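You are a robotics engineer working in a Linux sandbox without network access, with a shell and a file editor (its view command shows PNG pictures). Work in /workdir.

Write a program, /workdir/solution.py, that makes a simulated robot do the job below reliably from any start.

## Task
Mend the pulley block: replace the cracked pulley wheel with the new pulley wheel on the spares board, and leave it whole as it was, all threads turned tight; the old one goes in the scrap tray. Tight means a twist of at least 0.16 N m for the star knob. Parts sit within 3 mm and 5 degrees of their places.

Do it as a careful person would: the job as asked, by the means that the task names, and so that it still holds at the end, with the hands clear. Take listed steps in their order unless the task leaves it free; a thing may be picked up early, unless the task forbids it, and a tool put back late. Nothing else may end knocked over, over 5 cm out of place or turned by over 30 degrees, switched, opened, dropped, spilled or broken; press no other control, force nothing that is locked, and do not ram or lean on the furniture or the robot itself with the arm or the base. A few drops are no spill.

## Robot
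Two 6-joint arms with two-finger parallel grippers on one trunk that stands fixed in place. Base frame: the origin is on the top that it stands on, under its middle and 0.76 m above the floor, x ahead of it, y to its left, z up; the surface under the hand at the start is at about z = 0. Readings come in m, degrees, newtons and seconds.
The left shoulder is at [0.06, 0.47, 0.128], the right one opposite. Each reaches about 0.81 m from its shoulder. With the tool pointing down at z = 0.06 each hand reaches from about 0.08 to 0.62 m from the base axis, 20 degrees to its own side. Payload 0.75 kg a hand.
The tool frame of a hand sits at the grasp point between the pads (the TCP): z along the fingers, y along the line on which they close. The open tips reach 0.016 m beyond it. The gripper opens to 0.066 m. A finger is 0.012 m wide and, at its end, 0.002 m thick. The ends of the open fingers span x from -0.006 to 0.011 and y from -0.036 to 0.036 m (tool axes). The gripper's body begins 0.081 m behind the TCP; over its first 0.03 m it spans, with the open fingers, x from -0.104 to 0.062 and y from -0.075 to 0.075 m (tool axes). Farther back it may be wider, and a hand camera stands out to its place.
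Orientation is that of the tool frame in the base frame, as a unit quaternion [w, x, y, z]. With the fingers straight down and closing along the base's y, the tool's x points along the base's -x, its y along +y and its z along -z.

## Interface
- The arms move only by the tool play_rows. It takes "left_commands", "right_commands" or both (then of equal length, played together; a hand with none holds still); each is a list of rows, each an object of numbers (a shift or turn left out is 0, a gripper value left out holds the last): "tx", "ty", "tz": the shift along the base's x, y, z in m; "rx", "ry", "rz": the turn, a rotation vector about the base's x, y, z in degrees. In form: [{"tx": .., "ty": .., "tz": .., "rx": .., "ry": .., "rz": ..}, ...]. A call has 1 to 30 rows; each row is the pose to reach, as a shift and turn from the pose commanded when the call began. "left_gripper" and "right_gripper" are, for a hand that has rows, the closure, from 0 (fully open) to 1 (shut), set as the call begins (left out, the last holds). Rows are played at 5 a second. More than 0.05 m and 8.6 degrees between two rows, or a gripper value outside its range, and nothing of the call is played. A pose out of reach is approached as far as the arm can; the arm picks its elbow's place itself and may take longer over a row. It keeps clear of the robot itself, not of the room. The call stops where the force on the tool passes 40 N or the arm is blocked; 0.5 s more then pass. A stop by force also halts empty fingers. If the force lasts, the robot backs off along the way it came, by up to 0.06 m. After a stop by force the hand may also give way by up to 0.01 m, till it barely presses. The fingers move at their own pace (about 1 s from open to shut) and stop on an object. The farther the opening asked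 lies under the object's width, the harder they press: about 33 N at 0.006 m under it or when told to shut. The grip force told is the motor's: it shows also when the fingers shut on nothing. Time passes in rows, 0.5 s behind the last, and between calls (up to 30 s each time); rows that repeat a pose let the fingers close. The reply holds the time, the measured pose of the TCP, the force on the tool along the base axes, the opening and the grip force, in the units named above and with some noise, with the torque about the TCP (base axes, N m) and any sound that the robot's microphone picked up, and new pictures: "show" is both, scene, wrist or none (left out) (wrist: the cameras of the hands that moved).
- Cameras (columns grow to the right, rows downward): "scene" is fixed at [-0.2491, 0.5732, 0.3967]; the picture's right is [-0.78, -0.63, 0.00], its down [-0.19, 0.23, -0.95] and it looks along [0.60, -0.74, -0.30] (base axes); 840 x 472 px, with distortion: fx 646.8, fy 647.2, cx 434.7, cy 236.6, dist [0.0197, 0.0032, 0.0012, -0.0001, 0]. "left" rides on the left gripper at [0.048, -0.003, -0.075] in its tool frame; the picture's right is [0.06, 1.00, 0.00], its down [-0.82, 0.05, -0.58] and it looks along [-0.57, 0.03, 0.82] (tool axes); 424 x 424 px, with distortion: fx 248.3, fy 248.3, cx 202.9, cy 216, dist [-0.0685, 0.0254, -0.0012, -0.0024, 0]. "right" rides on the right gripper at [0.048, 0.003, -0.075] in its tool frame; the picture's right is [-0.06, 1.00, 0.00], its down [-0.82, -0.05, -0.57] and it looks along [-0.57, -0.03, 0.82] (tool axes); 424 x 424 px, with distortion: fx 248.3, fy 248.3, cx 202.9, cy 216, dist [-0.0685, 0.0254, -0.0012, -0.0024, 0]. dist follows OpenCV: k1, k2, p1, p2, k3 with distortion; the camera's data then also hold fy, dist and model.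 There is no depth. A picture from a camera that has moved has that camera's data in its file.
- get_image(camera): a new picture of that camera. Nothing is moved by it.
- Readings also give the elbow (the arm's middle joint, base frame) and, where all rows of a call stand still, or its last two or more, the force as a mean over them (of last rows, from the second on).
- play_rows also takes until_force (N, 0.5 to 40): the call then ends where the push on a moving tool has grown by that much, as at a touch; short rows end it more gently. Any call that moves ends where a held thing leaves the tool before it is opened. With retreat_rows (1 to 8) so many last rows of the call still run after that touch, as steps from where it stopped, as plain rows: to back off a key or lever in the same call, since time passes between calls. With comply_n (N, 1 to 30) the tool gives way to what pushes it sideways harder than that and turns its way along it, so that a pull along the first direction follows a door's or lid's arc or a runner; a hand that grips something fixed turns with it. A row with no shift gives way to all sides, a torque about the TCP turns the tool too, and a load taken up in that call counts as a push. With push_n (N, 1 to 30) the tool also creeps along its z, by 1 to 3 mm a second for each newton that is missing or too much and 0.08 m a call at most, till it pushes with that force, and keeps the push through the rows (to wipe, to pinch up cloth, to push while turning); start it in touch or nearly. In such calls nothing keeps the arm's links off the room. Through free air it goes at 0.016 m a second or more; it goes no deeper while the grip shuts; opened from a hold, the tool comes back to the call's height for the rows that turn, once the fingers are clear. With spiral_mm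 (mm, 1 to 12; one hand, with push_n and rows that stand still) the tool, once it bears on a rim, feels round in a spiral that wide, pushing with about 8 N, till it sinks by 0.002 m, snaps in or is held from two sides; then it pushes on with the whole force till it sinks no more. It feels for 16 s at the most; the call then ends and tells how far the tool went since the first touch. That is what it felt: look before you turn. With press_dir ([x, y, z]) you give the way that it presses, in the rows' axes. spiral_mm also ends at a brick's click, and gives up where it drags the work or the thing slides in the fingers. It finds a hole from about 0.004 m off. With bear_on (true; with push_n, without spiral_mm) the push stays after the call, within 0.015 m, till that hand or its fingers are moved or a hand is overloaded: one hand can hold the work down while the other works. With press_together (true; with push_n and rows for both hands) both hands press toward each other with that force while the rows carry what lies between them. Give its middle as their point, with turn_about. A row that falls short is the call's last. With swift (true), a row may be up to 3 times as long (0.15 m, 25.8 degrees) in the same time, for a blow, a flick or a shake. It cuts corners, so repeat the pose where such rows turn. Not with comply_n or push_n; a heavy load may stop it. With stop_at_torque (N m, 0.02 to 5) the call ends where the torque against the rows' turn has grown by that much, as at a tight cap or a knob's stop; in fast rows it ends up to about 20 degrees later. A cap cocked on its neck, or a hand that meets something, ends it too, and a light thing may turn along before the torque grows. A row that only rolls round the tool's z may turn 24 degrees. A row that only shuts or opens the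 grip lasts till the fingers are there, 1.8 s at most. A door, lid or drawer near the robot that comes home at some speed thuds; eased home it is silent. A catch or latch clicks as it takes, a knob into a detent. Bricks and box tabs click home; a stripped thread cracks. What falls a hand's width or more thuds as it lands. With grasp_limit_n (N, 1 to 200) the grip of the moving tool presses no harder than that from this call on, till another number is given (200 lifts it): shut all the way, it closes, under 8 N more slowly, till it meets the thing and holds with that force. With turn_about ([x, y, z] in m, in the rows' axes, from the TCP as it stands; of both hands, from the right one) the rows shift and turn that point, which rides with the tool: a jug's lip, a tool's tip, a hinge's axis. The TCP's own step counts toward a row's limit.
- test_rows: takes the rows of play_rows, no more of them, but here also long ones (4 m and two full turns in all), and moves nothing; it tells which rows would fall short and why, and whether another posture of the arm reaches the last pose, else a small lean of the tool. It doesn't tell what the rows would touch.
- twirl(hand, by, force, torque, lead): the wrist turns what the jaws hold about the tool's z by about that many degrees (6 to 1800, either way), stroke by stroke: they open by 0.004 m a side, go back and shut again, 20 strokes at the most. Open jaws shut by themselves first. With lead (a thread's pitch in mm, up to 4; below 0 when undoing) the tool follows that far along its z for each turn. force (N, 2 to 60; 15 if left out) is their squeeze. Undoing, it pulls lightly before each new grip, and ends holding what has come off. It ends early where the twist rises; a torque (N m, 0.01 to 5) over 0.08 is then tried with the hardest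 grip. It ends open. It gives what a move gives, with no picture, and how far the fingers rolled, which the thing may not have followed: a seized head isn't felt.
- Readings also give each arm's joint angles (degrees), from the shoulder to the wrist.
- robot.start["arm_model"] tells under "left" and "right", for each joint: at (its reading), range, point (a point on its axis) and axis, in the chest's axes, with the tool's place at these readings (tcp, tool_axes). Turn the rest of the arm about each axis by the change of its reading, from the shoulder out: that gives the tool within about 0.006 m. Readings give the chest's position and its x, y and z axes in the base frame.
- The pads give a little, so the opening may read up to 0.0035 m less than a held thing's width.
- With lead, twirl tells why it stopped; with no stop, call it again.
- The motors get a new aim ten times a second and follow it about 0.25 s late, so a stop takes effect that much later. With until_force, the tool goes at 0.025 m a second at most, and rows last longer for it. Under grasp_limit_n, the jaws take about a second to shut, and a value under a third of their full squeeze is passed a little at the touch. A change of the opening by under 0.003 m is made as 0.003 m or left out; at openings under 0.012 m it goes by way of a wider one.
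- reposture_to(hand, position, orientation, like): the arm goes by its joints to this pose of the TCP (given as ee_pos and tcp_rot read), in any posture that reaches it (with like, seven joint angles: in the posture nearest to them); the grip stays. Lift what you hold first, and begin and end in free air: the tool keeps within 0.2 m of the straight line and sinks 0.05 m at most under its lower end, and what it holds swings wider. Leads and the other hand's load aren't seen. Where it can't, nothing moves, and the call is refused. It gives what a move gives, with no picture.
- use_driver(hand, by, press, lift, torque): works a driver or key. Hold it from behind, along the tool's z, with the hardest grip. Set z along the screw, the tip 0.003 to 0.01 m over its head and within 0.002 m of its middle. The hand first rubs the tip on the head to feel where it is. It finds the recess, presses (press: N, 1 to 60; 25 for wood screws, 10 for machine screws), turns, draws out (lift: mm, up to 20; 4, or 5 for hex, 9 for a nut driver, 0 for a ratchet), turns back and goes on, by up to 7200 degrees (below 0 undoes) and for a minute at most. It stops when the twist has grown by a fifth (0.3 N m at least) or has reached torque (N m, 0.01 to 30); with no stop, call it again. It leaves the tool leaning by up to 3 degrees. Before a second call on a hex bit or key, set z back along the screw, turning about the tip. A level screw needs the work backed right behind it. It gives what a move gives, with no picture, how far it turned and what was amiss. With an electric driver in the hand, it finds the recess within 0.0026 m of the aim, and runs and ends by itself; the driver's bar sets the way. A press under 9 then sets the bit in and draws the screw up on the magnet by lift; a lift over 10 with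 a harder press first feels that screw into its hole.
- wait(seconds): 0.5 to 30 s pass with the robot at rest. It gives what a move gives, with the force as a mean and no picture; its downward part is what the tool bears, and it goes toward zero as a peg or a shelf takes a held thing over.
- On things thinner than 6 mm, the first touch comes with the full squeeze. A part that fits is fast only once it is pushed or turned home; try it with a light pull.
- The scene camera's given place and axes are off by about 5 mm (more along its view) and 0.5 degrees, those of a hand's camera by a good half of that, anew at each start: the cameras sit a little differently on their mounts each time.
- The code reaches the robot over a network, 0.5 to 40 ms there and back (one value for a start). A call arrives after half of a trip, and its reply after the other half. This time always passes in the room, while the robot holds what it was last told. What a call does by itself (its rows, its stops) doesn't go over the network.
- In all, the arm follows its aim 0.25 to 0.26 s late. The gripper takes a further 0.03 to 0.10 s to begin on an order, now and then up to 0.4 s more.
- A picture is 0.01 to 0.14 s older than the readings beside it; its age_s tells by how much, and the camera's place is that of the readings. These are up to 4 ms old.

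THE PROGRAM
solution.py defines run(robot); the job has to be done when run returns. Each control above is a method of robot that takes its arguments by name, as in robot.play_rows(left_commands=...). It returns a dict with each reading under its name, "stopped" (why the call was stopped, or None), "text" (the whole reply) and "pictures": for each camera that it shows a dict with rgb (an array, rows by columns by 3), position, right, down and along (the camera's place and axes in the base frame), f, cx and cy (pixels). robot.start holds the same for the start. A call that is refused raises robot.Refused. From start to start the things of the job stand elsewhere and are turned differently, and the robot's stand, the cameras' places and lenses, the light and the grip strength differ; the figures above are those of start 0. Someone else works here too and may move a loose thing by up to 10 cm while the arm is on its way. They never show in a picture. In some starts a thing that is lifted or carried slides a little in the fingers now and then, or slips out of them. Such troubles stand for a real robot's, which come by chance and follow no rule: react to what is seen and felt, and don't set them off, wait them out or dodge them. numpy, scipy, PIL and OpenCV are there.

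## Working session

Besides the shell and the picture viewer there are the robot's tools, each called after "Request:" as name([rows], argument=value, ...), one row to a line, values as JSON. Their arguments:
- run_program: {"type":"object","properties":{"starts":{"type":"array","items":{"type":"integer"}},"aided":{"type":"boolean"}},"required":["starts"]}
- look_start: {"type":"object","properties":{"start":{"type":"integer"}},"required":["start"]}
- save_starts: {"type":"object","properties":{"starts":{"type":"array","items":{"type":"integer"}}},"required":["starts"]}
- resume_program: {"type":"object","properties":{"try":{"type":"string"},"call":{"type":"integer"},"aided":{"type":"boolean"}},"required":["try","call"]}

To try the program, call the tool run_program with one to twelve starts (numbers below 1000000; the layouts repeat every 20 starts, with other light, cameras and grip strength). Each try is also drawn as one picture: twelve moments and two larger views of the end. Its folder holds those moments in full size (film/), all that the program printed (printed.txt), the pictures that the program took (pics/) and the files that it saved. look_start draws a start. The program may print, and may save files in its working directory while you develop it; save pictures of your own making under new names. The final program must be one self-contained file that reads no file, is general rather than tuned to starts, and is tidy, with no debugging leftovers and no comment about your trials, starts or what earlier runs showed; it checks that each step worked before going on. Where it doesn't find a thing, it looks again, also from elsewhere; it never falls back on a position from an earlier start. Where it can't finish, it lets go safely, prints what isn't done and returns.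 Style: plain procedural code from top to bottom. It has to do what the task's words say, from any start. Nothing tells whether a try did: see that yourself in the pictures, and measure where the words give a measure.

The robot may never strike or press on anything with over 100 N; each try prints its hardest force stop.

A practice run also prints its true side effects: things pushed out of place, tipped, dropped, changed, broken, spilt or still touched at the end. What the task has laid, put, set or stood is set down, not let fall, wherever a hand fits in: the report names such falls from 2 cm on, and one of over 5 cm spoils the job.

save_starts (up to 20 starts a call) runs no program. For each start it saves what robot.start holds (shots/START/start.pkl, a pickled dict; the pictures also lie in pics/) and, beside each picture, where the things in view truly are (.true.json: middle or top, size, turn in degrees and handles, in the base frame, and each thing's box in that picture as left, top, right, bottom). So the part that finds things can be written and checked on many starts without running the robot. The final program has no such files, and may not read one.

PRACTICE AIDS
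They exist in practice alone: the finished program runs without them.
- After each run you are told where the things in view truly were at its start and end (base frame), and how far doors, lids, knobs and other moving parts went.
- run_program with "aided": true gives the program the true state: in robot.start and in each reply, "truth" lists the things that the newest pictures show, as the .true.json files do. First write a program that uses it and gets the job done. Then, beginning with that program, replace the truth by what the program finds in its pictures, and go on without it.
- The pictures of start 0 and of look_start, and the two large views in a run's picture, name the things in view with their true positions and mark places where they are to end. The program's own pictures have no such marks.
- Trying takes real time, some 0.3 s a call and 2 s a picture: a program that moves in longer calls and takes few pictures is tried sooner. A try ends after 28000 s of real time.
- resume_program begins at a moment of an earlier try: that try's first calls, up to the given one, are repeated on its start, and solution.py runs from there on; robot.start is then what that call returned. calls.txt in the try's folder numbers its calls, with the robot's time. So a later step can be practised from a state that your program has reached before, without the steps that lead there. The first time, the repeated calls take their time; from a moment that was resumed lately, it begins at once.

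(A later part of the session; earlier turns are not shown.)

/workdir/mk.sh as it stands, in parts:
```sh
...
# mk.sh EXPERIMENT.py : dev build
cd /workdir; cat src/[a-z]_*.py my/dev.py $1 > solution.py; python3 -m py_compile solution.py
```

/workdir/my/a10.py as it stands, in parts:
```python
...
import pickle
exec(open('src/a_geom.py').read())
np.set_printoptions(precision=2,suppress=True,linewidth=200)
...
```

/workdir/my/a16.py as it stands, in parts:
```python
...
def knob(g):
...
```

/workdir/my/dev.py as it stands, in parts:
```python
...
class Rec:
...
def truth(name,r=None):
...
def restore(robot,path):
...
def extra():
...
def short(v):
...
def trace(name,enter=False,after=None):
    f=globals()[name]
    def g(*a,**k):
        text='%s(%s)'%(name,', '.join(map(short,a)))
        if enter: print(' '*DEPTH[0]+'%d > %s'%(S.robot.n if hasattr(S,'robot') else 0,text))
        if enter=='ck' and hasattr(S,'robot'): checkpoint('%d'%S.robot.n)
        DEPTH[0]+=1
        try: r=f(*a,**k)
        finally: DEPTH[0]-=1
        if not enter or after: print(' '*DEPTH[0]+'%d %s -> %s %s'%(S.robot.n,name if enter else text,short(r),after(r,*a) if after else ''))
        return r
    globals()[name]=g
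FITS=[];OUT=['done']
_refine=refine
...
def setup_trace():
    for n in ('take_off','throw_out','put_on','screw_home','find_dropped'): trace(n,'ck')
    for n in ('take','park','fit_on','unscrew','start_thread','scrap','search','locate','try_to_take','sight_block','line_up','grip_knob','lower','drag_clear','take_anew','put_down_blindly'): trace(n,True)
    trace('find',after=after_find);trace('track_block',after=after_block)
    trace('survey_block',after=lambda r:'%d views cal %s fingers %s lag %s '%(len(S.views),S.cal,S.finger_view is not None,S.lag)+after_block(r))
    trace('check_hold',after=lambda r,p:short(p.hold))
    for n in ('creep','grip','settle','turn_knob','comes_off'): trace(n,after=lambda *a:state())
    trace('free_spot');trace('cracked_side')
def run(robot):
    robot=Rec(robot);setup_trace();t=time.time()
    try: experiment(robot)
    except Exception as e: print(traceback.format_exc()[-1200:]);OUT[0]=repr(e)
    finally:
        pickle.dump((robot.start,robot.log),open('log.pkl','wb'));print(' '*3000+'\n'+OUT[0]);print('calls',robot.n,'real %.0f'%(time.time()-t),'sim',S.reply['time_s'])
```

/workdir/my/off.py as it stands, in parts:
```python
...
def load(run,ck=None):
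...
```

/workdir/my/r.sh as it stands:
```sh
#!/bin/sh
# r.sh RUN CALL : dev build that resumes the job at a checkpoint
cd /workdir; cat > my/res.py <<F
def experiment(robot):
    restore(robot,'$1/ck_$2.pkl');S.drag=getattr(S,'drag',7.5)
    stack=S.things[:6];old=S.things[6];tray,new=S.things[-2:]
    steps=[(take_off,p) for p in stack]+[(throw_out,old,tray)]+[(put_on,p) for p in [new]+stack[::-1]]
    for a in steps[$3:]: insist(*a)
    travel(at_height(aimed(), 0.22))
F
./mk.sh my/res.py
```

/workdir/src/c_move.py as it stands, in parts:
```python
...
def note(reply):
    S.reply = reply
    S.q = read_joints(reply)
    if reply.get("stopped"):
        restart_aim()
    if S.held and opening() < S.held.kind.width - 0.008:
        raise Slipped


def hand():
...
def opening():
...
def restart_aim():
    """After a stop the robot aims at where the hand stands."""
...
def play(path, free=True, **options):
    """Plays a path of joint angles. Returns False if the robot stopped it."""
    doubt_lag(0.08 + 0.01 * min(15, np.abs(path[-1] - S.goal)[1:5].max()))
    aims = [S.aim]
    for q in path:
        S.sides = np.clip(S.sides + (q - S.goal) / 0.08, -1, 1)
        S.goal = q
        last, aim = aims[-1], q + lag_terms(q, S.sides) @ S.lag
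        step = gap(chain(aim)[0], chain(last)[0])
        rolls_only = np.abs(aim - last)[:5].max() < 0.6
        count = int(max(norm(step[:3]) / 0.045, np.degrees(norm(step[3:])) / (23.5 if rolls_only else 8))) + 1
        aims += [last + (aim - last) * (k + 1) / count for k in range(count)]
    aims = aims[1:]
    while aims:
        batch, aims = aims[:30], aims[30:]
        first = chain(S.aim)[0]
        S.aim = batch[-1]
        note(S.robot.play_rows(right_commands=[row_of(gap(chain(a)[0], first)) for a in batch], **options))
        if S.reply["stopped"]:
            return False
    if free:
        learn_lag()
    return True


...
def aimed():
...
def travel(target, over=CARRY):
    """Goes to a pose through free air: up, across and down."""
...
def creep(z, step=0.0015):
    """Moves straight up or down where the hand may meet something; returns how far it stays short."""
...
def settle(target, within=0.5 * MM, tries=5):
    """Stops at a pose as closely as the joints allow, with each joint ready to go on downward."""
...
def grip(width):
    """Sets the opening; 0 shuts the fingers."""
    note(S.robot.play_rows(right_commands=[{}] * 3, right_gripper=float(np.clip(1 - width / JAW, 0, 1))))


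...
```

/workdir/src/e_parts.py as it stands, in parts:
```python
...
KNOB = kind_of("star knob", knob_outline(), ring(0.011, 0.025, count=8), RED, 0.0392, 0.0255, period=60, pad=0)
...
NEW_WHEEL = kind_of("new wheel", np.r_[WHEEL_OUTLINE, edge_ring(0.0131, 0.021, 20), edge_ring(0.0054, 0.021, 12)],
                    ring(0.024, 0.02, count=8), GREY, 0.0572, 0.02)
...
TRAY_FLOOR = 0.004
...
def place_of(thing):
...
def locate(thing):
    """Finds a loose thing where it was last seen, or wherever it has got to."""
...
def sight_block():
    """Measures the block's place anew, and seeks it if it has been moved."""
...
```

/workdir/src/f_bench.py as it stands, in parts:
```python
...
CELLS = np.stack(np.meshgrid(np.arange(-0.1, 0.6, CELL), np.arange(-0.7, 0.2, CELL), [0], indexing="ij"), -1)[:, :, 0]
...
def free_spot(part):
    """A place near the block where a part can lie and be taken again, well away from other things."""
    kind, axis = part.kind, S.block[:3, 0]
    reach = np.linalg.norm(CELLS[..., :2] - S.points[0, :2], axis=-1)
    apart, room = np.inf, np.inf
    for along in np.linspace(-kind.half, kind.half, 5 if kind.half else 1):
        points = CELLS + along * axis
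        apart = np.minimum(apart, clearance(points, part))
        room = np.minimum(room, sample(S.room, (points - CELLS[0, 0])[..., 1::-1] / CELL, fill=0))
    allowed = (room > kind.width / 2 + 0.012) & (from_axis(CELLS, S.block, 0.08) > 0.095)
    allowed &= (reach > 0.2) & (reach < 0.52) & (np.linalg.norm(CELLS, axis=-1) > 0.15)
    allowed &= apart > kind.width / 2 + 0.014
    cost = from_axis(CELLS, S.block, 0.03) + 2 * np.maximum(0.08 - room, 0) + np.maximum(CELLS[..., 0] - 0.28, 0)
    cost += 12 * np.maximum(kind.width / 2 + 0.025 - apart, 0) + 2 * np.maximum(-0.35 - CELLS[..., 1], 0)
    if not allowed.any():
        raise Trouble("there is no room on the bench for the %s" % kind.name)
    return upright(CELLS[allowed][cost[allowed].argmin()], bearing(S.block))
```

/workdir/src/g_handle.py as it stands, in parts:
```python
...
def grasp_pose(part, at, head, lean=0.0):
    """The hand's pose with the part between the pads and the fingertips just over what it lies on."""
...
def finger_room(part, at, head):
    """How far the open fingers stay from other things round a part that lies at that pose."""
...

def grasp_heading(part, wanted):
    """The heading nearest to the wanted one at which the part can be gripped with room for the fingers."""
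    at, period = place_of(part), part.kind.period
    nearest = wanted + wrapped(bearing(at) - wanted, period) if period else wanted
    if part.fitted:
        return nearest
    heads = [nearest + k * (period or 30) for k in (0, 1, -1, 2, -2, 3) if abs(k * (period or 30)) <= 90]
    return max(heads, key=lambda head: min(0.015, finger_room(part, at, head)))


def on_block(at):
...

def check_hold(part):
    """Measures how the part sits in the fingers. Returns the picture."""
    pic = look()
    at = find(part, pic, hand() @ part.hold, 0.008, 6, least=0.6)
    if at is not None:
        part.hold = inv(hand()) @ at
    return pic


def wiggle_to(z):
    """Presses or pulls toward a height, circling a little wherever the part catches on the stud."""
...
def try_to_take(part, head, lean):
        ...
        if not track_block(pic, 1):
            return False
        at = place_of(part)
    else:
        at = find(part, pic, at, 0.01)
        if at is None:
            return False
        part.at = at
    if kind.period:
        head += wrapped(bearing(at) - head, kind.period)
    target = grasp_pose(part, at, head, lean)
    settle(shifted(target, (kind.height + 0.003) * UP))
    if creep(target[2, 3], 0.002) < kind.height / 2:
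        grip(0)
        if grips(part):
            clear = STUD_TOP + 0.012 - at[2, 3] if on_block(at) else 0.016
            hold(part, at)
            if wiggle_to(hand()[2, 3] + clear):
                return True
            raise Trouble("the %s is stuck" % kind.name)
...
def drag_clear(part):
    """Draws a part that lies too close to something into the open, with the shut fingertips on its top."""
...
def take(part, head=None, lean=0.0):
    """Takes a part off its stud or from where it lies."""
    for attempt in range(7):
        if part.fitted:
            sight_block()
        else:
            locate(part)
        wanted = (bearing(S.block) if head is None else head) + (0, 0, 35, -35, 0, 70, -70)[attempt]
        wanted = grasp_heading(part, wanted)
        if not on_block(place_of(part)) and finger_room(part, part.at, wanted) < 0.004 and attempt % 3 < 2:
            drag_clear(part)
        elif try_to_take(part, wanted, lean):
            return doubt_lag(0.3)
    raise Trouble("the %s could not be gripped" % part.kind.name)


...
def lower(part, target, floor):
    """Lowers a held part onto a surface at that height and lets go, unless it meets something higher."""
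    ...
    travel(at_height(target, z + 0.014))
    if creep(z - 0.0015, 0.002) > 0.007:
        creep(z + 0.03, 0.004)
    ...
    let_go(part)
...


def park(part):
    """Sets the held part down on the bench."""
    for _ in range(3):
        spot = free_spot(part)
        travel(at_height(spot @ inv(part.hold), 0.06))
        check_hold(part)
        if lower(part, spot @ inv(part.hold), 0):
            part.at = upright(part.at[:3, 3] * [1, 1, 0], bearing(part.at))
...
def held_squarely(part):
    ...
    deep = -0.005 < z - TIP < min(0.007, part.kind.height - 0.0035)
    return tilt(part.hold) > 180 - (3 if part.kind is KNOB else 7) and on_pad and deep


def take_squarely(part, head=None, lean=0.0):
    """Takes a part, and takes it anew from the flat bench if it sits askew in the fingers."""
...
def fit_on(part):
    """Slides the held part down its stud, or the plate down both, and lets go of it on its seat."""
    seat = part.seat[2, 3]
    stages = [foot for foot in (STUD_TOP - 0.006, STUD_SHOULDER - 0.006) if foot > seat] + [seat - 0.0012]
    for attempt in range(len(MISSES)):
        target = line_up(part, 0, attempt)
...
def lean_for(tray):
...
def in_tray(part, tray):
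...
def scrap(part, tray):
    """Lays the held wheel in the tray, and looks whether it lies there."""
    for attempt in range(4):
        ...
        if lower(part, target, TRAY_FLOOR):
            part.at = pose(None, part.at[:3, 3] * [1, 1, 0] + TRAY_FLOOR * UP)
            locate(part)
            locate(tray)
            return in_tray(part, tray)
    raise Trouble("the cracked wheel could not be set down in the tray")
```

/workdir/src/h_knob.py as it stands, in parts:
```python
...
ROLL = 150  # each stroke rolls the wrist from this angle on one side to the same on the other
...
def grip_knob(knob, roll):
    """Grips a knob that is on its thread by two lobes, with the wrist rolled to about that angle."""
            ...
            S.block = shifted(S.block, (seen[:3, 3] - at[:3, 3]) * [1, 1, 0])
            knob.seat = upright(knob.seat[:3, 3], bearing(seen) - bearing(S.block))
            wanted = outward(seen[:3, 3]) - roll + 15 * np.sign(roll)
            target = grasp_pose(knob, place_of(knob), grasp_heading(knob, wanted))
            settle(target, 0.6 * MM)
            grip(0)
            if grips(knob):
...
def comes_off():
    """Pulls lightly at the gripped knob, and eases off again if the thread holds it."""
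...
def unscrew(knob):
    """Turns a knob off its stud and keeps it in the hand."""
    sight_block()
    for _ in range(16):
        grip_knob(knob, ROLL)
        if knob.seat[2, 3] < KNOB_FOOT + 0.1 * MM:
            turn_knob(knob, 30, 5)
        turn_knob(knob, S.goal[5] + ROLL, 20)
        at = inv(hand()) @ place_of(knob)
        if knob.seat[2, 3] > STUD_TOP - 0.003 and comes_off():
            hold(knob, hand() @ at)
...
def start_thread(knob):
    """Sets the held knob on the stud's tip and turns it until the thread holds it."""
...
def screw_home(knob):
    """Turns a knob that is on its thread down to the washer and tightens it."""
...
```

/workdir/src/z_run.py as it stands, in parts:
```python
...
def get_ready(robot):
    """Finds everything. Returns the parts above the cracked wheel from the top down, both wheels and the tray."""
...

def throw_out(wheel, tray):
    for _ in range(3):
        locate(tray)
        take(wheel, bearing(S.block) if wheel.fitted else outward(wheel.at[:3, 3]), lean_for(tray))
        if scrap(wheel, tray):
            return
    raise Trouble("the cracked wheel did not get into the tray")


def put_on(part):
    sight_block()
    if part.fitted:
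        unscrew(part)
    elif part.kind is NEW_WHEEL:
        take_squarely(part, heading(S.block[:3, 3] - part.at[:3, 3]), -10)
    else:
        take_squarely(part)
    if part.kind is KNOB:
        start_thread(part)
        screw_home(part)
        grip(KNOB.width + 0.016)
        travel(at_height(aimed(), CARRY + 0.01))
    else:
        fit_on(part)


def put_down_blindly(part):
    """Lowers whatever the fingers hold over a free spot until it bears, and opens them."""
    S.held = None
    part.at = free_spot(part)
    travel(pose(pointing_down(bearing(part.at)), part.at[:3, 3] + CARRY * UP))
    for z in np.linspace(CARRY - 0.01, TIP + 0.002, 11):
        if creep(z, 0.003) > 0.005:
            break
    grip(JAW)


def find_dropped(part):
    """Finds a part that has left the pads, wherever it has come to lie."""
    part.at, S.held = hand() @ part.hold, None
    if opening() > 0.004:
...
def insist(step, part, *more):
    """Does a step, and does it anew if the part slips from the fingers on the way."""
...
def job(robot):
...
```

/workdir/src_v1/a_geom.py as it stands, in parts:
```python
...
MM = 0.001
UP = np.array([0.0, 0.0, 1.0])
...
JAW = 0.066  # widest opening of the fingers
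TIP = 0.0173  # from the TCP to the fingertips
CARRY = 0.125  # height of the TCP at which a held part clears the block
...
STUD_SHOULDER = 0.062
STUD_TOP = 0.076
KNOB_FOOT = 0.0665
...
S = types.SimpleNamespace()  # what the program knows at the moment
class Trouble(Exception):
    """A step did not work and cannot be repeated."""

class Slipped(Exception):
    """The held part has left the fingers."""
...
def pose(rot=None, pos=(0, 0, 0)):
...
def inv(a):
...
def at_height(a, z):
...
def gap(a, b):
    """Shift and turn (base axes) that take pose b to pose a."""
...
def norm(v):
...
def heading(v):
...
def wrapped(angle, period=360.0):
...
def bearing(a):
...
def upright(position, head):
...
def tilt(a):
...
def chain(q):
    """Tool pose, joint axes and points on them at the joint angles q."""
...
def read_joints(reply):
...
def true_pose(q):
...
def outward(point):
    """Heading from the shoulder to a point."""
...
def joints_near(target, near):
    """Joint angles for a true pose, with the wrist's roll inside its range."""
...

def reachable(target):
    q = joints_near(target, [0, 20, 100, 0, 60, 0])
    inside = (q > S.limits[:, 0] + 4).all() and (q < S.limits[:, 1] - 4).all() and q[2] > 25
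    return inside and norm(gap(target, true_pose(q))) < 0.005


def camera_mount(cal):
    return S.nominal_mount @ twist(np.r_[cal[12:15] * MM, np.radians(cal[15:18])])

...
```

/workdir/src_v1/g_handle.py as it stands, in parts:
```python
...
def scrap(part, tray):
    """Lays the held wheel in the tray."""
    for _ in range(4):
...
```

```bash
cd /workdir && grep -v '^ *$' runs/015_start15/printed.txt | awk '$1>=447 && $1<=545' | grep -vE 'grip\(|> locate|> sight|track_block' | cut -c1-175 | head -90; cat my/ev.py
```

```text
  447 creep(0.07256, 0.004) -> 0.002439 hand [-46.6   1.4  70.1] h0 z[-1.5 -0.9] q7 -9 gap 27.4 F[1.0, -0.8, -7.4] M[0.19, -0.14, 0.0]
447 > put_on(cover plate)
 449 > take(cover plate, None, 0)
   451 find(cover plate, pic, <[209.4 -60.4  -0.4] y66 t0.0>, 0.02, 12) -> <[209.7 -60.6  -0.7] y66 t0.1> 112 1.00 true-est [7.3 1.6 0.7] yaw -114.0 tilt 0
  451 > try_to_take(cover plate, 65.89, 0)
   454 creep(0.04529, 0.002) -> 0.00242 hand [ 3.2 94.1 42.9] h0 z[-0.1  0. ] q7 3 gap 49.4 F[-0.2, 0.2, -6.9] M[0.21, -0.17, 0.05]
   455 find(cover plate, pic, <[209.7 -60.6  -0.7] y66 t0.1>, 0.01) -> <[210.  -59.9  -0.5] y66 t0.1> 83 0.88 true-est [7.  1.  0.5] yaw -114.0 tilt 0
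   457 settle(<[211.3 -57.2  29.3] y-114 t180.0>) -> None hand [ 4.7 96.1 29.8] h0 z[0.2 0.1] q7 3 gap 49.4 F[1.2, 0.9, 4.8] M[-0.25, 0.08, 0.03]
   458 creep(0.0183, 0.002) -> 0.0005537 hand [ 4.4 95.9 18.9] h0 z[0.2 0.1] q7 3 gap 49.4 F[1.2, 1.1, 4.1] M[-0.26, 0.08, 0.03]
   460 creep(0.03416) -> 0.004616 hand [ 3.2 95.9 29.5] h0 z[-0.5 -0.3] q7 4 gap 33.2 F[-0.2, 0.9, -8.8] M[0.24, -0.18, -0.03]
  461 find(cover plate, pic, <[209.6 -60.8  11.3] y66 t0.6>, 0.008, 6) -> <[209.9 -60.3  11.3] y66 t0.3> 75 0.89 true-est [7.1 0.2 0.7] yaw -114.0 tilt 1
 461 check_hold(cover plate) -> pic <[ 2.1 -0.1 18.6] y-180 t179.7>
 461 > fit_on(cover plate)
  461 > line_up(cover plate, 0, 0)
    463 find(cover plate, pic, <[ 296.6 -101.6   86.5] y66 t0.5>, 0.008, 6) -> <[ 296.5 -102.    86.7] y66 t0.4> 69 0.83 true-est [7.5 0.9 0.3] yaw -114.0 tilt 1
   463 check_hold(cover plate) -> pic <[ 2.5 -0.1 18.4] y180 t179.6>
  468 settle(<[297.4 -98.2  98.4] y-114 t179.6>) -> None hand [ 2.5  0.8 99.2] h-0 z[-0.2 -0.1] q7 -9 gap 33.2 F[1.1, 0.4, 3.5] M[-0.17, 0.19, 0.01]
  469 creep(0.08843) -> -0.0006741 hand [ 2.9  0.7 87.8] h-0 z[-0.3 -0.1] q7 -9 gap 33.2 F[1.4, 1.4, 3.6] M[-0.2, 0.19, 0.02]
  470 creep(0.07443) -> -0.000162 hand [ 2.7  0.7 74.3] h-0 z[-0.3 -0.1] q7 -9 gap 33.2 F[0.5, 0.6, 3.1] M[-0.16, 0.18, 0.0]
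  471 creep(0.06723) -> 0.004498 hand [ 3.7  0.7 71.7] h-0 z[-0. -0.] q7 -9 gap 33.2 F[2.7, 3.4, 14.8] M[-0.38, 0.33, 0.04]
  473 creep(0.06723) -> -0.004661 hand [ 3.9 -0.3 71.9] h-0 z[ 0.2 -0.5] q7 -8 gap 33.2 F[-7.1, -12.1, 4.8] M[0.24, -0.06, 0.01]
  475 creep(0.06723) -> 0.004453 hand [ 3.9  0.7 71.7] h-0 z[ 0.3 -0.4] q7 -8 gap 33.2 F[-4.2, -7.4, 4.4] M[-0.12, 0.16, 0.02]
  476 creep(0.1044) -> 0.003754 hand [  3.2   0.7 100.7] h0 z[-0.6 -0.5] q7 -8 gap 33.2 F[0.5, 1.5, -8.1] M[0.22, -0.18, 0.0]
  476 > line_up(cover plate, 0, 1)
    478 find(cover plate, pic, <[ 296.3 -100.    84.9] y66 t0.4>, 0.008, 6) -> <[ 296.2 -100.4   81.1] y66 t0.4> 65 0.78 true-est [ 7.8  1.3 -0.1] yaw -114.0 tilt 1
   478 check_hold(cover plate) -> pic <[ 2.9 -0.1 22.2] y-180 t179.4>
   478 > take_anew(cover plate)
    478 > park(cover plate)
     478 free_spot(cover plate) -> <[210. -60.   0.] y66 t0.0> 
      480 find(cover plate, pic, <[210.  -59.8  40.1] y66 t0.2>, 0.008, 6) -> <[210.2 -59.6  39.7] y66 t0.3> 69 0.82 true-est [7.8 1.6 1.3] yaw -114.0 tilt 0
     480 check_hold(cover plate) -> pic <[ 2.6 -0.1 22.6] y-180 t179.4>
     480 > lower(cover plate, <[210.8 -57.4  22.6] y-114 t179.4>, 0)
      482 creep(0.02109, 0.002) -> 0.001034 hand [ 4.9 96.  22.1] h0 z[-0.2 -0.5] q7 4 gap 33.2 F[0.2, 1.6, 5.1] M[-0.11, 0.05, -0.03]
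      484 creep(0.03421, 0.004) -> 0.0004702 hand [ 4.3 95.7 33.7] h-0 z[-0.4 -0.8] q7 5 gap 42.1 F[1.1, -1.4, -7.2] M[0.27, -0.06, 0.05]
      486 find(cover plate, pic, <[210.1 -59.2  -0. ] y66 t0.0>, 0.02, 12) -> <[210.1 -60.1  -0.3] y66 t0.0> 112 1.00 true-est [7.9 2.1 0.3] yaw -114.0 tilt 0
    488 > take(cover plate, None, 0)
      490 find(cover plate, pic, <[210.1 -60.1  -0.3] y66 t0.0>, 0.02, 12) -> <[210.  -59.8  -0.5] y66 t0.0> 112 1.00 true-est [8.  1.8 0.5] yaw -114.0 tilt 0
     490 > try_to_take(cover plate, 66.02, 0)
      493 creep(0.04529, 0.002) -> 0.0004786 hand [ 4.9 96.1 44.8] h0 z[-0.5  0.1] q7 3 gap 50.3 F[-0.2, 0.5, -6.8] M[0.02, -0.08, -0.02]
      494 find(cover plate, pic, <[210.  -59.8  -0.5] y66 t0.0>, 0.01) -> <[210.3 -59.3  -0.7] y66 t0.1> 85 0.90 true-est [7.7 1.3 0.7] yaw -114.0 tilt 0
      497 settle(<[211.6 -56.6  29.3] y-114 t180.0>) -> None hand [ 5.  95.5 29.1] h0 z[-0.1 -0.4] q7 4 gap 50.3 F[0.8, 0.9, 4.1] M[-0.19, 0.16, -0.02]
      498 creep(0.0183, 0.002) -> 0.0003043 hand [ 5.8 95.5 18.6] h0 z[-0.1 -0.4] q7 4 gap 50.3 F[1.0, 2.0, 5.5] M[-0.21, 0.14, 0.03]
      500 creep(0.03461) -> 0.002383 hand [ 4.3 96.5 32.2] h1 z[-0.4 -0.2] q7 3 gap 33.2 F[-0.7, 0.0, -8.5] M[0.23, -0.15, 0.0]
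     501 find(cover plate, pic, <[209.1 -59.7  13.3] y66 t0.2>, 0.008, 6) -> <[209.4 -59.3  13.4] y66 t0.1> 73 0.88 true-est [7.6 0.3 0.6] yaw -114.0 tilt 0
    501 check_hold(cover plate) -> pic <[ 2.8 -0.1 19.3] y-180 t179.5>
    502 STOPPED stopped in row 6 (right hand): the held thing left the tool; the commanded pose is now the measured one
502 > find_dropped(cover plate)
 504 > search(cover plate, [ 0.21 -0.06  0.1 ], [0.   0.01 0.02 0.04 0.05 0.06 0.07])
  506 find(cover plate, pic, <[209.7 -59.6   0. ] y0 t0.0>, 0.2, 180, 0.0032, 0.4, [0.   0.01 0.02 0.04 0.05 0.06 0.07]) -> <[207.9 -60.   -0.2] y66 t0.0> 112 1.00 true-est [7
  508 find(cover plate, pic, <[207.9 -60.   -0.2] y66 t0.0>, 0.02, 12) -> <[208.2 -60.   -0.4] y66 t0.0> 112 1.00 true-est [6.8 2.  0.4] yaw -114.0 tilt 0
508 > put_on(cover plate)
 510 > take(cover plate, None, 0)
   512 find(cover plate, pic, <[208.2 -60.   -0.4] y66 t0.0>, 0.02, 12) -> <[208.  -59.7  -0.6] y66 t0.1> 112 1.00 true-est [7.  1.7 0.6] yaw -114.0 tilt 0
  512 > try_to_take(cover plate, 66.47, 0)
   515 creep(0.04529, 0.002) -> 0.001467 hand [ 3.3 97.5 43.8] h1 z[-0.5 -0. ] q7 3 gap 50.0 F[-1.5, -0.6, -5.6] M[0.25, -0.16, -0.01]
   516 find(cover plate, pic, <[208.  -59.7  -0.6] y66 t0.1>, 0.01) -> <[208.4 -59.3  -0.6] y66 t0.1> 84 0.89 true-est [6.7 1.3 0.6] yaw -114.0 tilt 0
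   519 settle(<[209.6 -56.5  29.3] y-114 t180.0>) -> None hand [ 4.6 97.5 29.3] h1 z[0.2 0.2] q7 3 gap 50.0 F[1.6, 1.4, 4.4] M[-0.22, 0.14, -0.07]
   520 creep(0.0183, 0.002) -> 0.0009936 hand [ 5.  97.3 19.3] h1 z[-0.  -0.3] q7 3 gap 50.0 F[1.2, 3.0, 4.8] M[-0.2, 0.15, -0.02]
   522 creep(0.03518) -> 0.001763 hand [ 4.8 98.  33.4] h1 z[-0.4 -0.2] q7 3 gap 33.2 F[2.0, 4.4, -7.8] M[0.04, 0.0, -0.01]
  523 find(cover plate, pic, <[208.  -59.1  13.9] y66 t0.3>, 0.008, 6) -> <[208.3 -58.7  13.9] y66 t0.2> 72 0.87 true-est [6.7 0.6 1.1] yaw -114.0 tilt 0
 523 check_hold(cover plate) -> pic <[ 2.6 -0.1 19.9] y-180 t179.7>
 523 > fit_on(cover plate)
  523 > line_up(cover plate, 0, 0)
    525 find(cover plate, pic, <[ 297.5 -102.    86.5] y66 t0.4>, 0.008, 6) -> <[ 297.5 -102.    86.6] y66 t0.4> 70 0.84 true-est [7.5 1.  0.4] yaw -114.0 tilt 0
   525 check_hold(cover plate) -> pic <[ 2.6 -0.1 19.7] y-180 t179.7>
  530 settle(<[297.3 -98.3  99.7] y-114 t179.7>) -> None hand [  2.8   0.8 100.1] h-0 z[-0.3 -0. ] q7 -9 gap 33.2 F[1.0, 2.7, 4.9] M[-0.14, 0.18, 0.0]
  531 creep(0.08972) -> 0.0003242 hand [ 2.3  1.  90. ] h-0 z[-0.3 -0. ] q7 -9 gap 33.2 F[2.2, 1.6, 3.9] M[-0.2, 0.14, -0.02]
  532 creep(0.07572) -> 0.001002 hand [ 3.4  1.  76.7] h0 z[-0. -0.] q7 -9 gap 33.2 F[3.5, 4.0, 4.3] M[-0.17, 0.16, -0.06]
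  533 creep(0.06852) -> 0.001973 hand [ 3.2  0.7 70.5] h0 z[ 0.2 -0. ] q7 -9 gap 33.2 F[2.0, 2.6, 4.8] M[-0.17, 0.13, 0.0]
   534 find(cover plate, pic, <[296.  -99.9  50.6] y66 t0.5>, 0.008, 6) -> <[ 296.  -100.    50.6] y66 t0.4> 53 0.88 true-est [7.  1.  0.4] yaw -114.0 tilt 0
  534 check_hold(cover plate) -> pic <[ 2.7 -0.1 19.6] y-180 t179.8>
  536 creep(0.08242, 0.004) -> 0.0005212 hand [ 2.7  0.4 81.9] h-0 z[-0.7 -0.2] q7 -9 gap 42.1 F[-0.3, 0.8, -7.8] M[0.19, -0.19, -0.02]
536 > put_on(washer)
 538 > take(washer, None, 0)
   540 find(washer, pic, <[179.8   4.2  -0.1] y66 t0.0>, 0.02, 12) -> <[179.9   4.4  -0.2] y66 t0.0> 51 0.85 true-est [8.1 1.6 0.2] yaw -114.0 tilt 0
  540 > try_to_take(washer, 65.63, 0)
   543 creep(0.04529, 0.002) -> 0.003818 hand [ 49.8 149.7  41.5] h-0 z[-0.4 -0. ] q7 10 gap 39.2 F[0.0, -0.4, -6.0] M[0.27, 0.01, 0.02]
   544 find(washer, pic, <[179.9   4.4  -0.2] y66 t0.0>, 0.01) -> <[180.3   4.5  -0.2] y66 t0.0> 48 0.80 true-est [7.7 1.5 0.2] yaw -114.0 tilt 0
import sys,pickle,numpy as np
from scipy.spatial.transform import Rotation as R
np.set_printoptions(precision=1,suppress=True,linewidth=200)
# lists slides in the fingers and moves of things that are away from the hand
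for run in sys.argv[1:]:
    st,log=pickle.load(open('runs/'+run+'/log.pkl','rb'));print('==',run)
    last={};rel=None;prev=None
    for n,_,k,r in log:
        t=r.get('truth',[]);t=t['things'] if isinstance(t,dict) else t;t=[x for x in t if 'centre' in x]
        w,x,y,z=r['right_tcp_rot'];rot=R.from_quat([x,y,z,w]).as_matrix();p=np.array(r['right_ee_pos'])
        holding=r['right_finger_force']>10 and r['right_finger_gap']>0.01
        near=sorted(t,key=lambda x:np.linalg.norm(x['centre']-p-rot[:,2]*.012))
        if holding and near:
            c=rot.T@(near[0]['centre']-p)*1000
            if rel is not None and rel[0]==near[0]['name'] and (abs(c-rel[1])>[2.8,2.8,2.3]).any() and np.linalg.norm(p-prev)>.003: print(n,'slide',near[0]['name'],rel[1],'->',c,'tilt',near[0]['tilt'],'z %.3f'%p[2])
            rel=(near[0]['name'],c)
        else: rel=None
        if r.get('stopped') and 'torque' not in r['stopped']: print(n,r['stopped'][:90])
        names={}
        for x in t: names.setdefault(x['name'],[]).append(x)
        for name,xs in names.items():
            old=last.get(name,[])
            if len(old)==len(xs):
                for x in xs:
                    o=min(old,key=lambda o:np.linalg.norm(np.subtract(o['centre'],x['centre'])))
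                    d=np.subtract(x['centre'],o['centre'])
                    if np.linalg.norm(d)>.008 and np.linalg.norm(x['centre']-p)>.06: print(n,'moved',name,o['centre'],o.get('yaw'),'->',x['centre'],x.get('yaw'),x.get('tilt'),'hand',p*1000)
            if len(xs)>=len(old): last[name]=xs
        prev=p
```

```bash
cd /workdir && grep -v '^ *$' runs/014_start0/printed.txt | grep -B22 -A8 'left the tool' | grep -vE '> locate|> sight|track_block' | cut -c1-175 | head -50; python3 - <<'E'
import pickle
for run in ('014_start0','015_start15'):
    st,log=pickle.load(open('runs/'+run+'/log.pkl','rb'))
    for n,_,k,r in log:
        if r.get('stopped') and 'left the' in r['stopped']:
            print(run,n,r['stopped'],r['right_ee_pos'],log[n-2][3]['right_ee_pos'],r['time_s'],log[n-2][3]['time_s'],r['right_finger_gap'],[l for l in r['text'].split('\n') if 'sound' in l or 'thud' in l])
            for x in k['right_commands']: print({a:round(b,3) for a,b in x.items()})
E
```

```text
  364 creep(0.0709, 0.004) -> -0.0001763 hand [-46.5  -0.1  71.1] h-0 z[-0.1 -0.1] q7 -31 gap 27.3 F[1.2, 0.4, -6.6] M[0.23, -0.2, 0.01]
364 > put_on(cover plate)
 364 > take(cover plate, None, 0)
   366 find(cover plate, pic, <[384.5 -83.7  -0.2] y99 t0.0>, 0.02, 12) -> <[384.6 -84.   -0.3] y99 t0.0> 112 1.00 true-est [1.4 3.  0.3] yaw -81.0 tilt 0
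  366 > try_to_take(cover plate, 98.84, 0)
   367 grip(0.0508) -> None hand [ -51.5 -162.1  199. ] h-0 z[-0.2  0.2] q7 -47 gap 50.5 F[-9.0, -9.6, -4.2] M[0.03, 0.06, -0.02]
   369 creep(0.0463, 0.002) -> 0.002605 hand [ -38.3 -162.6   43.7] h-0 z[-0.1  0.1] q7 -46 gap 50.5 F[-0.4, -0.9, -7.1] M[0.21, -0.16, -0.04]
   370 find(cover plate, pic, <[384.6 -84.   -0.3] y99 t0.0>, 0.01) -> <[384.6 -84.   -0.3] y99 t0.3> 81 0.87 true-est [1.4 3.  0.3] yaw -81.0 tilt 0
   376 settle(<[384.2 -81.1  30.3] y-81 t180.0>) -> None hand [ -39.8 -162.9   31.8] h-0 z[-0.1 -0.1] q7 -46 gap 50.5 F[2.8, 2.1, 3.1] M[-0.12, 0.18, -0.01]
   377 creep(0.0193, 0.002) -> 0.001565 hand [ -39.7 -162.5   20.9] h-0 z[-0.  -0.2] q7 -46 gap 50.5 F[1.3, 1.2, 4.7] M[-0.21, 0.22, 0.0]
   378 grip(0) -> None hand [ -40.  -162.3   19.6] h-0 z[-0.2 -0.1] q7 -46 gap 33.1 F[-3.9, -6.2, 4.0] M[0.31, -0.09, 0.02]
   379 creep(0.03558) -> 0.00519 hand [ -39.5 -161.3   30.4] h-0 z[-0.2  0.3] q7 -46 gap 33.1 F[0.7, 1.7, -7.4] M[0.24, -0.24, -0.05]
  380 find(cover plate, pic, <[383.2 -83.6  11. ] y99 t0.6>, 0.008, 6) -> <[383.1 -83.6  10.9] y99 t0.7> 74 0.88 true-est [1.9 3.6 0.1] yaw -81.0 tilt 0
 380 check_hold(cover plate) -> pic <[ 2.6  0.2 19.9] y180 t179.3>
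 388 > fit_on(cover plate)
  388 > line_up(cover plate, 0, [0 0])
    389 STOPPED stopped in row 9 (right hand): the held thing left the tool; the commanded pose is now the measured one
389 > find_dropped(cover plate)
 391 grip(0.066) -> None hand [  2.5  16.2 136.1] h-6 z[-1.   0.3] q7 -20 gap 66.1 F[2.2, 5.0, -2.6] M[-0.13, 0.05, 0.04]
  393 find(cover plate, pic, <[203.  -70.4   0. ] y93 t0.0>, 0.02, 12) -> None 51 0.51
  393 > search(cover plate, [ 0.2  -0.07  0.  ])
   395 find(cover plate, pic, <[203.  -70.4   0. ] y0 t0.0>, 0.2, 180, 0.0032, 0.4) -> <[165.1 -74.4   8. ] y-81 t26.1> 101 0.90 true-est [ 1.7  1.7 -0.6] yaw -81.0 tilt 27
   397 find(cover plate, pic, <[165.1 -74.4   8. ] y-81 t26.1>, 0.02, 12) -> <[164.7 -74.    7.8] y-81 t26.1> 104 0.93 true-est [ 2.   1.3 -0.4] yaw -81.0 tilt 27
397 > put_on(cover plate)
014_start0 389 stopped in row 9 (right hand): the held thing left the tool; the commanded pose is now the measured one [0.1998, -0.0619, 0.1352] [0.1135, -0.0779, 0.2224] 819.7 817.2 0.0 []
{'tx': 0.007, 'ty': 0.004, 'tz': -0.02, 'rx': -2.116, 'ry': 0.143, 'rz': 2.237}
{'tx': 0.015, 'ty': 0.006, 'tz': -0.028, 'rx': -2.09, 'ry': -0.06, 'rz': 5.192}
{'tx': 0.027, 'ty': 0.008, 'tz': -0.039, 'rx': -2.058, 'ry': -0.422, 'rz': 10.119}
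{'tx': 0.04, 'ty': 0.011, 'tz': -0.051, 'rx': -2.045, 'ry': -0.809, 'rz': 15.053}
{'tx': 0.053, 'ty': 0.013, 'tz': -0.063, 'rx': -2.039, 'ry': -1.19, 'rz': 19.989}
{'tx': 0.065, 'ty': 0.016, 'tz': -0.075, 'rx': -2.032, 'ry': -1.555, 'rz': 24.925}
{'tx': 0.078, 'ty': 0.018, 'tz': -0.087, 'rx': -2.032, 'ry': -1.927, 'rz': 29.863}
{'tx': 0.091, 'ty': 0.022, 'tz': -0.096, 'rx': -1.7, 'ry': -2.557, 'rz': 34.793}
{'tx': 0.099, 'ty': 0.024, 'tz': -0.103, 'rx': -1.632, 'ry': -2.868, 'rz': 37.755}
{'tx': 0.103, 'ty': 0.025, 'tz': -0.107, 'rx': -1.642, 'ry': -2.992, 'rz': 39.237}
{'tx': 0.104, 'ty': 0.025, 'tz': -0.108, 'rx': -1.646, 'ry': -3.033, 'rz': 39.732}
{'tx': 0.103, 'ty': 0.023, 'tz': -0.117, 'rx': -2.06, 'ry': -2.692, 'rz': 39.687}
{'tx': 0.103, 'ty': 0.023, 'tz': -0.121, 'rx': -2.062, 'ry': -2.693, 'rz': 39.656}
{'tx': 0.103, 'ty': 0.023, 'tz': -0.126, 'rx': -2.064, 'ry': -2.696, 'rz': 39.61}
{'tx': 0.103, 'ty': 0.023, 'tz': -0.128, 'rx': -2.065, 'ry': -2.697, 'rz': 39.595}
{'tx': 0.103, 'ty': 0.023, 'tz': -0.128, 'rx': -2.065, 'ry': -2.697, 'rz': 39.595}
015_start15 502 stopped in row 6 (right hand): the held thing left the tool; the commanded pose is now the measured one [0.2127, -0.049, 0.1183] [0.2125, -0.0488, 0.032] 1065.1 1063.0 0.0 []
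{'tx': -0.0, 'ty': -0.0, 'tz': 0.009, 'rx': -0.005, 'ry': 0.002, 'rz': 0.0}
{'tx': -0.0, 'ty': -0.001, 'tz': 0.023, 'rx': -0.005, 'ry': 0.002, 'rz': 0.001}
{'tx': -0.001, 'ty': -0.002, 'tz': 0.045, 'rx': -0.005, 'ry': 0.002, 'rz': 0.001}
{'tx': -0.001, 'ty': -0.003, 'tz': 0.068, 'rx': -0.005, 'ry': 0.002, 'rz': 0.001}
{'tx': -0.001, 'ty': -0.004, 'tz': 0.082, 'rx': -0.004, 'ry': 0.002, 'rz': 0.002}
{'tx': -0.001, 'ty': -0.004, 'tz': 0.088, 'rx': -0.004, 'ry': 0.002, 'rz': 0.002}
{'tx': -0.002, 'ty': -0.004, 'tz': 0.091, 'rx': -0.004, 'ry': 0.002, 'rz': 0.002}
{'tx': 0.009, 'ty': -0.013, 'tz': 0.086, 'rx': -0.841, 'ry': 0.152, 'rz': -0.02}
{'tx': 0.022, 'ty': -0.019, 'tz': 0.086, 'rx': -0.935, 'ry': -0.0, 'rz': -0.041}
{'tx': 0.044, 'ty': -0.03, 'tz': 0.086, 'rx': -1.231, 'ry': -0.19, 'rz': -0.078}
{'tx': 0.068, 'ty': -0.037, 'tz': 0.073, 'rx': -2.649, 'ry': 0.261, 'rz': -0.1}
{'tx': 0.081, 'ty': -0.044, 'tz': 0.073, 'rx': -2.759, 'ry': 0.167, 'rz': -0.119}
{'tx': 0.087, 'ty': -0.047, 'tz': 0.073, 'rx': -2.816, 'ry': 0.121, 'rz': -0.128}
{'tx': 0.09, 'ty': -0.048, 'tz': 0.073, 'rx': -2.835, 'ry': 0.106, 'rz': -0.131}
{'tx': 0.088, 'ty': -0.05, 'tz': 0.061, 'rx': -3.148, 'ry': 0.308, 'rz': -0.138}
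{'tx': 0.088, 'ty': -0.05, 'tz': 0.058, 'rx': -3.146, 'ry': 0.309, 'rz': -0.148}
{'tx': 0.088, 'ty': -0.05, 'tz': 0.053, 'rx': -3.144, 'ry': 0.309, 'rz': -0.164}
{'tx': 0.088, 'ty': -0.05, 'tz': 0.051, 'rx': -3.143, 'ry': 0.309, 'rz': -0.169}
{'tx': 0.088, 'ty': -0.05, 'tz': 0.051, 'rx': -3.143, 'ry': 0.309, 'rz': -0.169}
```

```bash
cd /workdir && rm -rf src_v2 && cp -r src src_v2 && python3 - <<'E'
import re
def sub(f,a,b,n=1):
    s=open('src/'+f).read(); assert s.count(a)>=1,(f,a); open('src/'+f,'w').write(s.replace(a,b) if n==0 else s.replace(a,b,n))
sub('a_geom.py','''def reachable(target):
    q = joints_near(target, [0, 20, 100, 0, 60, 0])
    inside = (q > S.limits[:, 0] + 4).all() and (q < S.limits[:, 1] - 4).all() and q[2] > 25
    return inside and norm(gap(target, true_pose(q))) < 0.005
''','''def reachable(target):
    """Whether the joints reach a pose, with the gripper's body clear of the arm's own foot."""
    q = joints_near(target, [0, 20, 100, 0, 60, 0])
    inside = (q > S.limits[:, 0] + 4).all() and (q < S.limits[:, 1] - 4).all() and q[2] > 25
    x, y, z = chain(q)[0][:3, 3] - S.points[0] * [1, 1, 0]
    clear = z > 0.1 or np.hypot(x, y) > 0.148 + 0.042 * min(1, abs(q[5]) / 55)
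    return inside and clear and norm(gap(target, true_pose(q))) < 0.005
''')
sub('c_move.py','''    S.reply = reply
    S.q = read_joints(reply)
    if reply.get("stopped"):
        restart_aim()
''','''    S.reply, S.q = reply, read_joints(reply)
    S.stopped = bool(reply["stopped"]) or "out of reach" in reply["text"]
    if S.stopped:
        restart_aim()
''')
sub('c_move.py','''        if S.reply["stopped"]:
            return False''','''        if S.stopped:
            return False''')
sub('c_move.py','''    note(S.robot.play_rows(right_commands=[{}] * 3, right_gripper=float(np.clip(1 - width / JAW, 0, 1))))
''','''    for _ in range(3):
        note(S.robot.play_rows(right_commands=[{}] * 3, right_gripper=float(np.clip(1 - width / JAW, 0, 1))))
        if not S.stopped:
            return
''')
sub('h_knob.py','S.reply["stopped"]','S.stopped',0)
sub('f_bench.py','''    cost += 12 * np.maximum(kind.width / 2 + 0.025 - apart, 0) + 2 * np.maximum(-0.35 - CELLS[..., 1], 0)
''','''    cost += 12 * np.maximum(kind.width / 2 + 0.025 - apart, 0) + 2 * np.maximum(-0.35 - CELLS[..., 1], 0)
    cost += np.maximum(0.25 - reach, 0)
''')
sub('f_bench.py','(reach > 0.2)','(reach > 0.21)')
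sub('g_handle.py','''def grasp_heading(part, wanted):
    """The heading nearest to the wanted one at which the part can be gripped with room for the fingers."""
    at, period = place_of(part), part.kind.period
    nearest = wanted + wrapped(bearing(at) - wanted, period) if period else wanted
    if part.fitted:
        return nearest
    heads = [nearest + k * (period or 30) for k in (0, 1, -1, 2, -2, 3) if abs(k * (period or 30)) <= 90]
    return max(heads, key=lambda head: min(0.015, finger_room(part, at, head)))
''','''def square_to(kind, at, head):
    """The heading nearest to the given one at which the pads meet a part's sides."""
    return head + wrapped(bearing(at) - head, kind.period) if kind.period else head


def choose_grasp(part, head, lean):
    """The heading and lean nearest to the wanted ones that the arm reaches, with room for the fingers."""
    at, stride = place_of(part), part.kind.period or 30
    heads = [square_to(part.kind, at, head) + k * stride for k in (0, 1, -1, 2, -2, 3, -3) if abs(k * stride) <= 180]
    for lean in (lean, 0, 10, 20, 30):
        poses = [(head, grasp_pose(part, at, head, lean)) for head in heads]
        fit = [head for head, grasp in poses if reachable(grasp) and reachable(at_height(grasp, CARRY))]
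        if fit:
            return max(fit, key=lambda head: part.fitted or min(0.015, finger_room(part, at, head))), lean
    raise Trouble("the %s lies out of reach" % part.kind.name)
''')
sub('g_handle.py','''    if kind.period:
        head += wrapped(bearing(at) - head, kind.period)
    target = grasp_pose(part, at, head, lean)
    settle(''','''    target = grasp_pose(part, at, square_to(kind, at, head), lean)
    settle(''')
sub('g_handle.py','''        wanted = grasp_heading(part, wanted)
        if not on_block(place_of(part)) and finger_room(part, part.at, wanted) < 0.004 and attempt % 3 < 2:
            drag_clear(part)
        elif try_to_take(part, wanted, lean):
''','''        way = choose_grasp(part, wanted, lean)
        if not on_block(place_of(part)) and finger_room(part, part.at, way[0]) < 0.004 and attempt % 3 < 2:
            drag_clear(part)
        elif try_to_take(part, *way):
''')
sub('g_handle.py','if creep(z - 0.0015, 0.002) > 0.007:','if creep(z, 0.002) > 0.006:')
sub('g_handle.py','''    return tilt(part.hold) > 180 - (3 if part.kind is KNOB else 7) and on_pad and deep
''','''    askew = 3 if part.kind is KNOB else 15 if part.kind is NEW_WHEEL else 7
    return tilt(part.hold) > 180 - askew and on_pad and deep
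''')
sub('g_handle.py','''    stages = [foot for foot in (STUD_TOP - 0.006, STUD_SHOULDER - 0.006) if foot > seat] + [seat - 0.0012]
''','''    stages = [foot for foot in (STUD_TOP - 0.006, STUD_SHOULDER - 0.006) if foot > seat]
''')
sub('g_handle.py','''            check_hold(part)
            if (hand() @ part.hold)[2, 3] < seat + 0.005:
''','''            wiggle_to(seat - 0.0012 + lead)
            check_hold(part)
            if (hand() @ part.hold)[2, 3] < seat + 0.003:
''')
sub('h_knob.py','''            knob.seat = upright(knob.seat[:3, 3], bearing(seen) - bearing(S.block))
            wanted = outward(seen[:3, 3]) - roll + 15 * np.sign(roll)
            target = grasp_pose(knob, place_of(knob), grasp_heading(knob, wanted))
            settle(target, 0.6 * MM)
''','''            higher = np.clip(seen[2, 3] - at[2, 3], -MM, MM)
            knob.seat = upright(knob.seat[:3, 3] + higher * UP, bearing(seen) - bearing(S.block))
            head = square_to(KNOB, seen, outward(seen[:3, 3]) - roll + 15 * np.sign(roll))
            settle(grasp_pose(knob, place_of(knob), head), 0.6 * MM)
''')
sub('h_knob.py','''    for _ in range(16):
        grip_knob(knob, ROLL)
        if knob.seat[2, 3] < KNOB_FOOT + 0.1 * MM:
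''','''    for stroke in range(16):
        grip_knob(knob, ROLL)
        if stroke == 0:
''')
sub('h_knob.py','''        if knob.seat[2, 3] > STUD_TOP - 0.003 and comes_off():''','''        if knob.seat[2, 3] > STUD_TOP - 0.004 and comes_off():''')
s=open('src/z_run.py').read()
a=s.index('def throw_out');b=s.index('def put_down_blindly')
s=s[:a]+'''def throw_out(wheel, tray):
    """Lays the cracked wheel in the tray, unless it is seen to lie there."""
    for _ in range(4):
        locate(tray)
        if not wheel.fitted:
            locate(wheel)
            if in_tray(wheel, tray):
                return
        take(wheel, bearing(S.block) if wheel.fitted else outward(wheel.at[:3, 3]), lean_for(tray))
        scrap(wheel, tray)
    raise Trouble("the cracked wheel did not get into the tray")


def put_on(part):
    sight_block()
    if part.kind is NEW_WHEEL:
        take_squarely(part, heading(S.block[:3, 3] - part.at[:3, 3]), -10)
    else:
        take_squarely(part)
    fit_on(part)


def screw_on(knob):
    """Screws a knob tight, and begins anew if it has stopped above its washer."""
    for _ in range(3):
        if knob.fitted:
            unscrew(knob)
        else:
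            sight_block()
            take_squarely(knob)
        start_thread(knob)
        screw_home(knob)
        release()
        if knob.seat[2, 3] < KNOB_FOOT + 0.003:
            return
    raise Trouble("the star knob does not go down to its washer")


def release():
    """Opens the fingers and lifts the hand clear of the block."""
    grip(max(opening() + 0.012, KNOB.width + 0.016))
    travel(at_height(aimed(), max(aimed()[2, 3], CARRY + 0.01)))


'''+s[b:]
a=s.index('def job')
s=s[:a]+'''def job(robot, undone):
    """Does the steps in their order, and strikes each off the list when it is done."""
    stack, old, new, tray = get_ready(robot)
    steps = [(take_off, part) for part in stack] + [(throw_out, old, tray)]
    steps += [(screw_on if part.kind is KNOB else put_on, part) for part in [new] + stack[::-1]]
    steps += [(throw_out, old, tray)]
    for step in steps:
        insist(*step)
        undone.pop(0)
    travel(at_height(aimed(), 0.22))
'''
open('src/z_run.py','w').write(s)
sub('g_handle.py','''            part.at = pose(None, part.at[:3, 3] * [1, 1, 0] + TRAY_FLOOR * UP)
            locate(part)
            locate(tray)
            return in_tray(part, tray)
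''','''            part.at = pose(None, part.at[:3, 3] * [1, 1, 0] + TRAY_FLOOR * UP)
            return
''')
sub('g_handle.py','"""Lays the held wheel in the tray, and looks whether it lies there."""','"""Lays the held wheel in the tray."""')
E
grep -n 'stopped' shots/0/pics/*.json | head -2; python3 -c "
import pickle;s=pickle.load(open('/workdir/shots/0/start.pkl','rb'));print(repr(s['stopped']),s['text'][:80])"
```

```text
None time_s: 0.0
left_ee_pos: [0.3391, 0.1036, 0.2258]
left_tcp_rot: [-0.004, 0.001, 
```

```bash
cd /workdir && python3 - <<'E'
def sub(f,a,b,n=1):
    s=open(f).read(); assert s.count(a)>=1,(f,a); open(f,'w').write(s.replace(a,b) if n==0 else s.replace(a,b,n))
s=open('src/z_run.py').read()
a=s.index('def job')
s=s[:a]+'''def plan(stack, old, new, tray):
    """The steps in their order. The last one makes sure that the cracked wheel still lies in the tray."""
    down = [(take_off, part) for part in stack]
    up = [(screw_on if part.kind is KNOB else put_on, part) for part in [new] + stack[::-1]]
    return down + [(throw_out, old, tray)] + up + [(throw_out, old, tray)]


def leave():
    """Sets down what the hand still holds, unless that sits on a stud, and goes clear."""
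    part, S.held = S.held, None
    if part and not (on_block(hand()) and hand()[2, 3] < STUD_TOP + TIP):
        put_down_blindly(part)
    release()
    travel(at_height(aimed(), 0.22))


def run(robot):
    steps = []
    try:
        steps = plan(*get_ready(robot))
        while steps:
            insist(*steps[0])
            steps.pop(0)
        print("The pulley block is mended, and the cracked wheel lies in the scrap tray.")
    except (Trouble, robot.Refused) as trouble:
        undone = ["%s the %s" % (step.__name__.replace("_", " "), part.kind.name) for step, part, *_ in steps]
        print("Stopped: %s. Not done: %s." % (trouble, ", ".join(undone) or "the whole job"))
    try:
        leave()
    except (Trouble, robot.Refused) as trouble:
        print("The hand could not go clear: %s." % trouble)
'''
open('src/z_run.py','w').write(s)
sub('src/a_geom.py','class Slipped(Exception):','class Slipped(Trouble):')
sub('src/c_move.py','        raise Slipped\n','        raise Slipped("the %s has slipped" % S.held.kind.name)\n')
sub('my/dev.py',"    globals()[name]=g\n","    g.__name__=name;globals()[name]=g\n")
sub('my/dev.py',"('take_off','throw_out','put_on','screw_home','find_dropped')","('take_off','throw_out','put_on','screw_on','find_dropped')")
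sub('my/dev.py',"('take','park',","('screw_home','take','park',")
sub('my/dev.py',"def run(robot):\n    robot=Rec","real_run=run\ndef run(robot):\n    robot=Rec")
sub('my/dev.py',"    trace('free_spot');","    trace('release',after=lambda r:' '.join('%.1f'%(1000*t.seat[2,3]) for t in S.things[:2]));trace('choose_grasp',after=lambda r,*a:'%.0f %.0f'%r);trace('free_spot');")
sub('my/dev.py',"print(' '*3000+'\\n'+OUT[0])","print(' '*3000+'\\n'+OUT[0],SAID[0][:150])")
sub('my/dev.py',"FITS=[];","""SAID=['']
_print=print
def print(*a,**k):
    if a and str(a[0]).startswith(('Stopped:','The pulley block is','The hand could')): SAID[0]+=a[0]
    _print(*a,**k)
FITS=[];""")
open('my/full.py','w').write('def experiment(robot): real_run(robot)\n')
open('my/r.sh','w').write('''#!/bin/sh
# r.sh RUN CALL STEP [extra.py] : dev build that resumes the job at a checkpoint
cd /workdir; cat > my/res.py <<F
def experiment(robot):
    def ready(robot):
        restore(robot,'$1/ck_$2.pkl');S.stopped=False
        return S.things[:6],S.things[6],S.things[-1],S.things[-2]
    whole=plan
    globals().update(get_ready=ready,plan=lambda *a:whole(*a)[$3])
    real_run(robot)
F
./mk.sh "$4 my/res.py"
''')
open('my/inject.py','w').write('''
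# opens the fingers in mid-carry, to practise finding a dropped part
import random
def inject(wanted):
    """wanted(part) -> None or share of the call's rows to play before the drop"""
    plain=Rec.__getattr__
    def get(s,name):
        g=plain(s,name)
        if name!='play_rows': return g
        def h(**k):
            rows=k.get('right_commands')
            if getattr(S,'held',None) and rows and TRAVEL[0] and len(rows)>4:
                z=[hand()[2,3]+r.get('tz',0) for r in rows]
                ok=[i for i in range(2,len(rows)) if 0.085<z[i]<0.14]
                if ok and wanted(S.held):
                    i=RNG.choice(ok);g(**dict(k,right_commands=rows[:i]))
                    rest=[{a:rows[j][a]-rows[i-1][a] for a in rows[j]} for j in range(i,min(len(rows),i+2))]
                    g(right_commands=rest,right_gripper=max(0,1-(opening()+.008)/JAW))
                    r=g(right_commands=[{}]*3,right_gripper=1,show='both')
                    print('INJECTED',s.n,S.held.kind.name,short(inv(S.block)@true_pose(read_joints(r))),truth(TRUE[S.held.kind.name],r))
                    return dict(r,stopped='injected')
            return g(**k)
        return h
    Rec.__getattr__=get
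TRAVEL=[0];RNG=random.Random(1)
_travel=travel
def travel(*a,**k):
    TRAVEL[0]+=1
    try: return _travel(*a,**k)
    finally: TRAVEL[0]-=1
''')
E
./mk.sh my/full.py && echo ok
```

```text
ok
```

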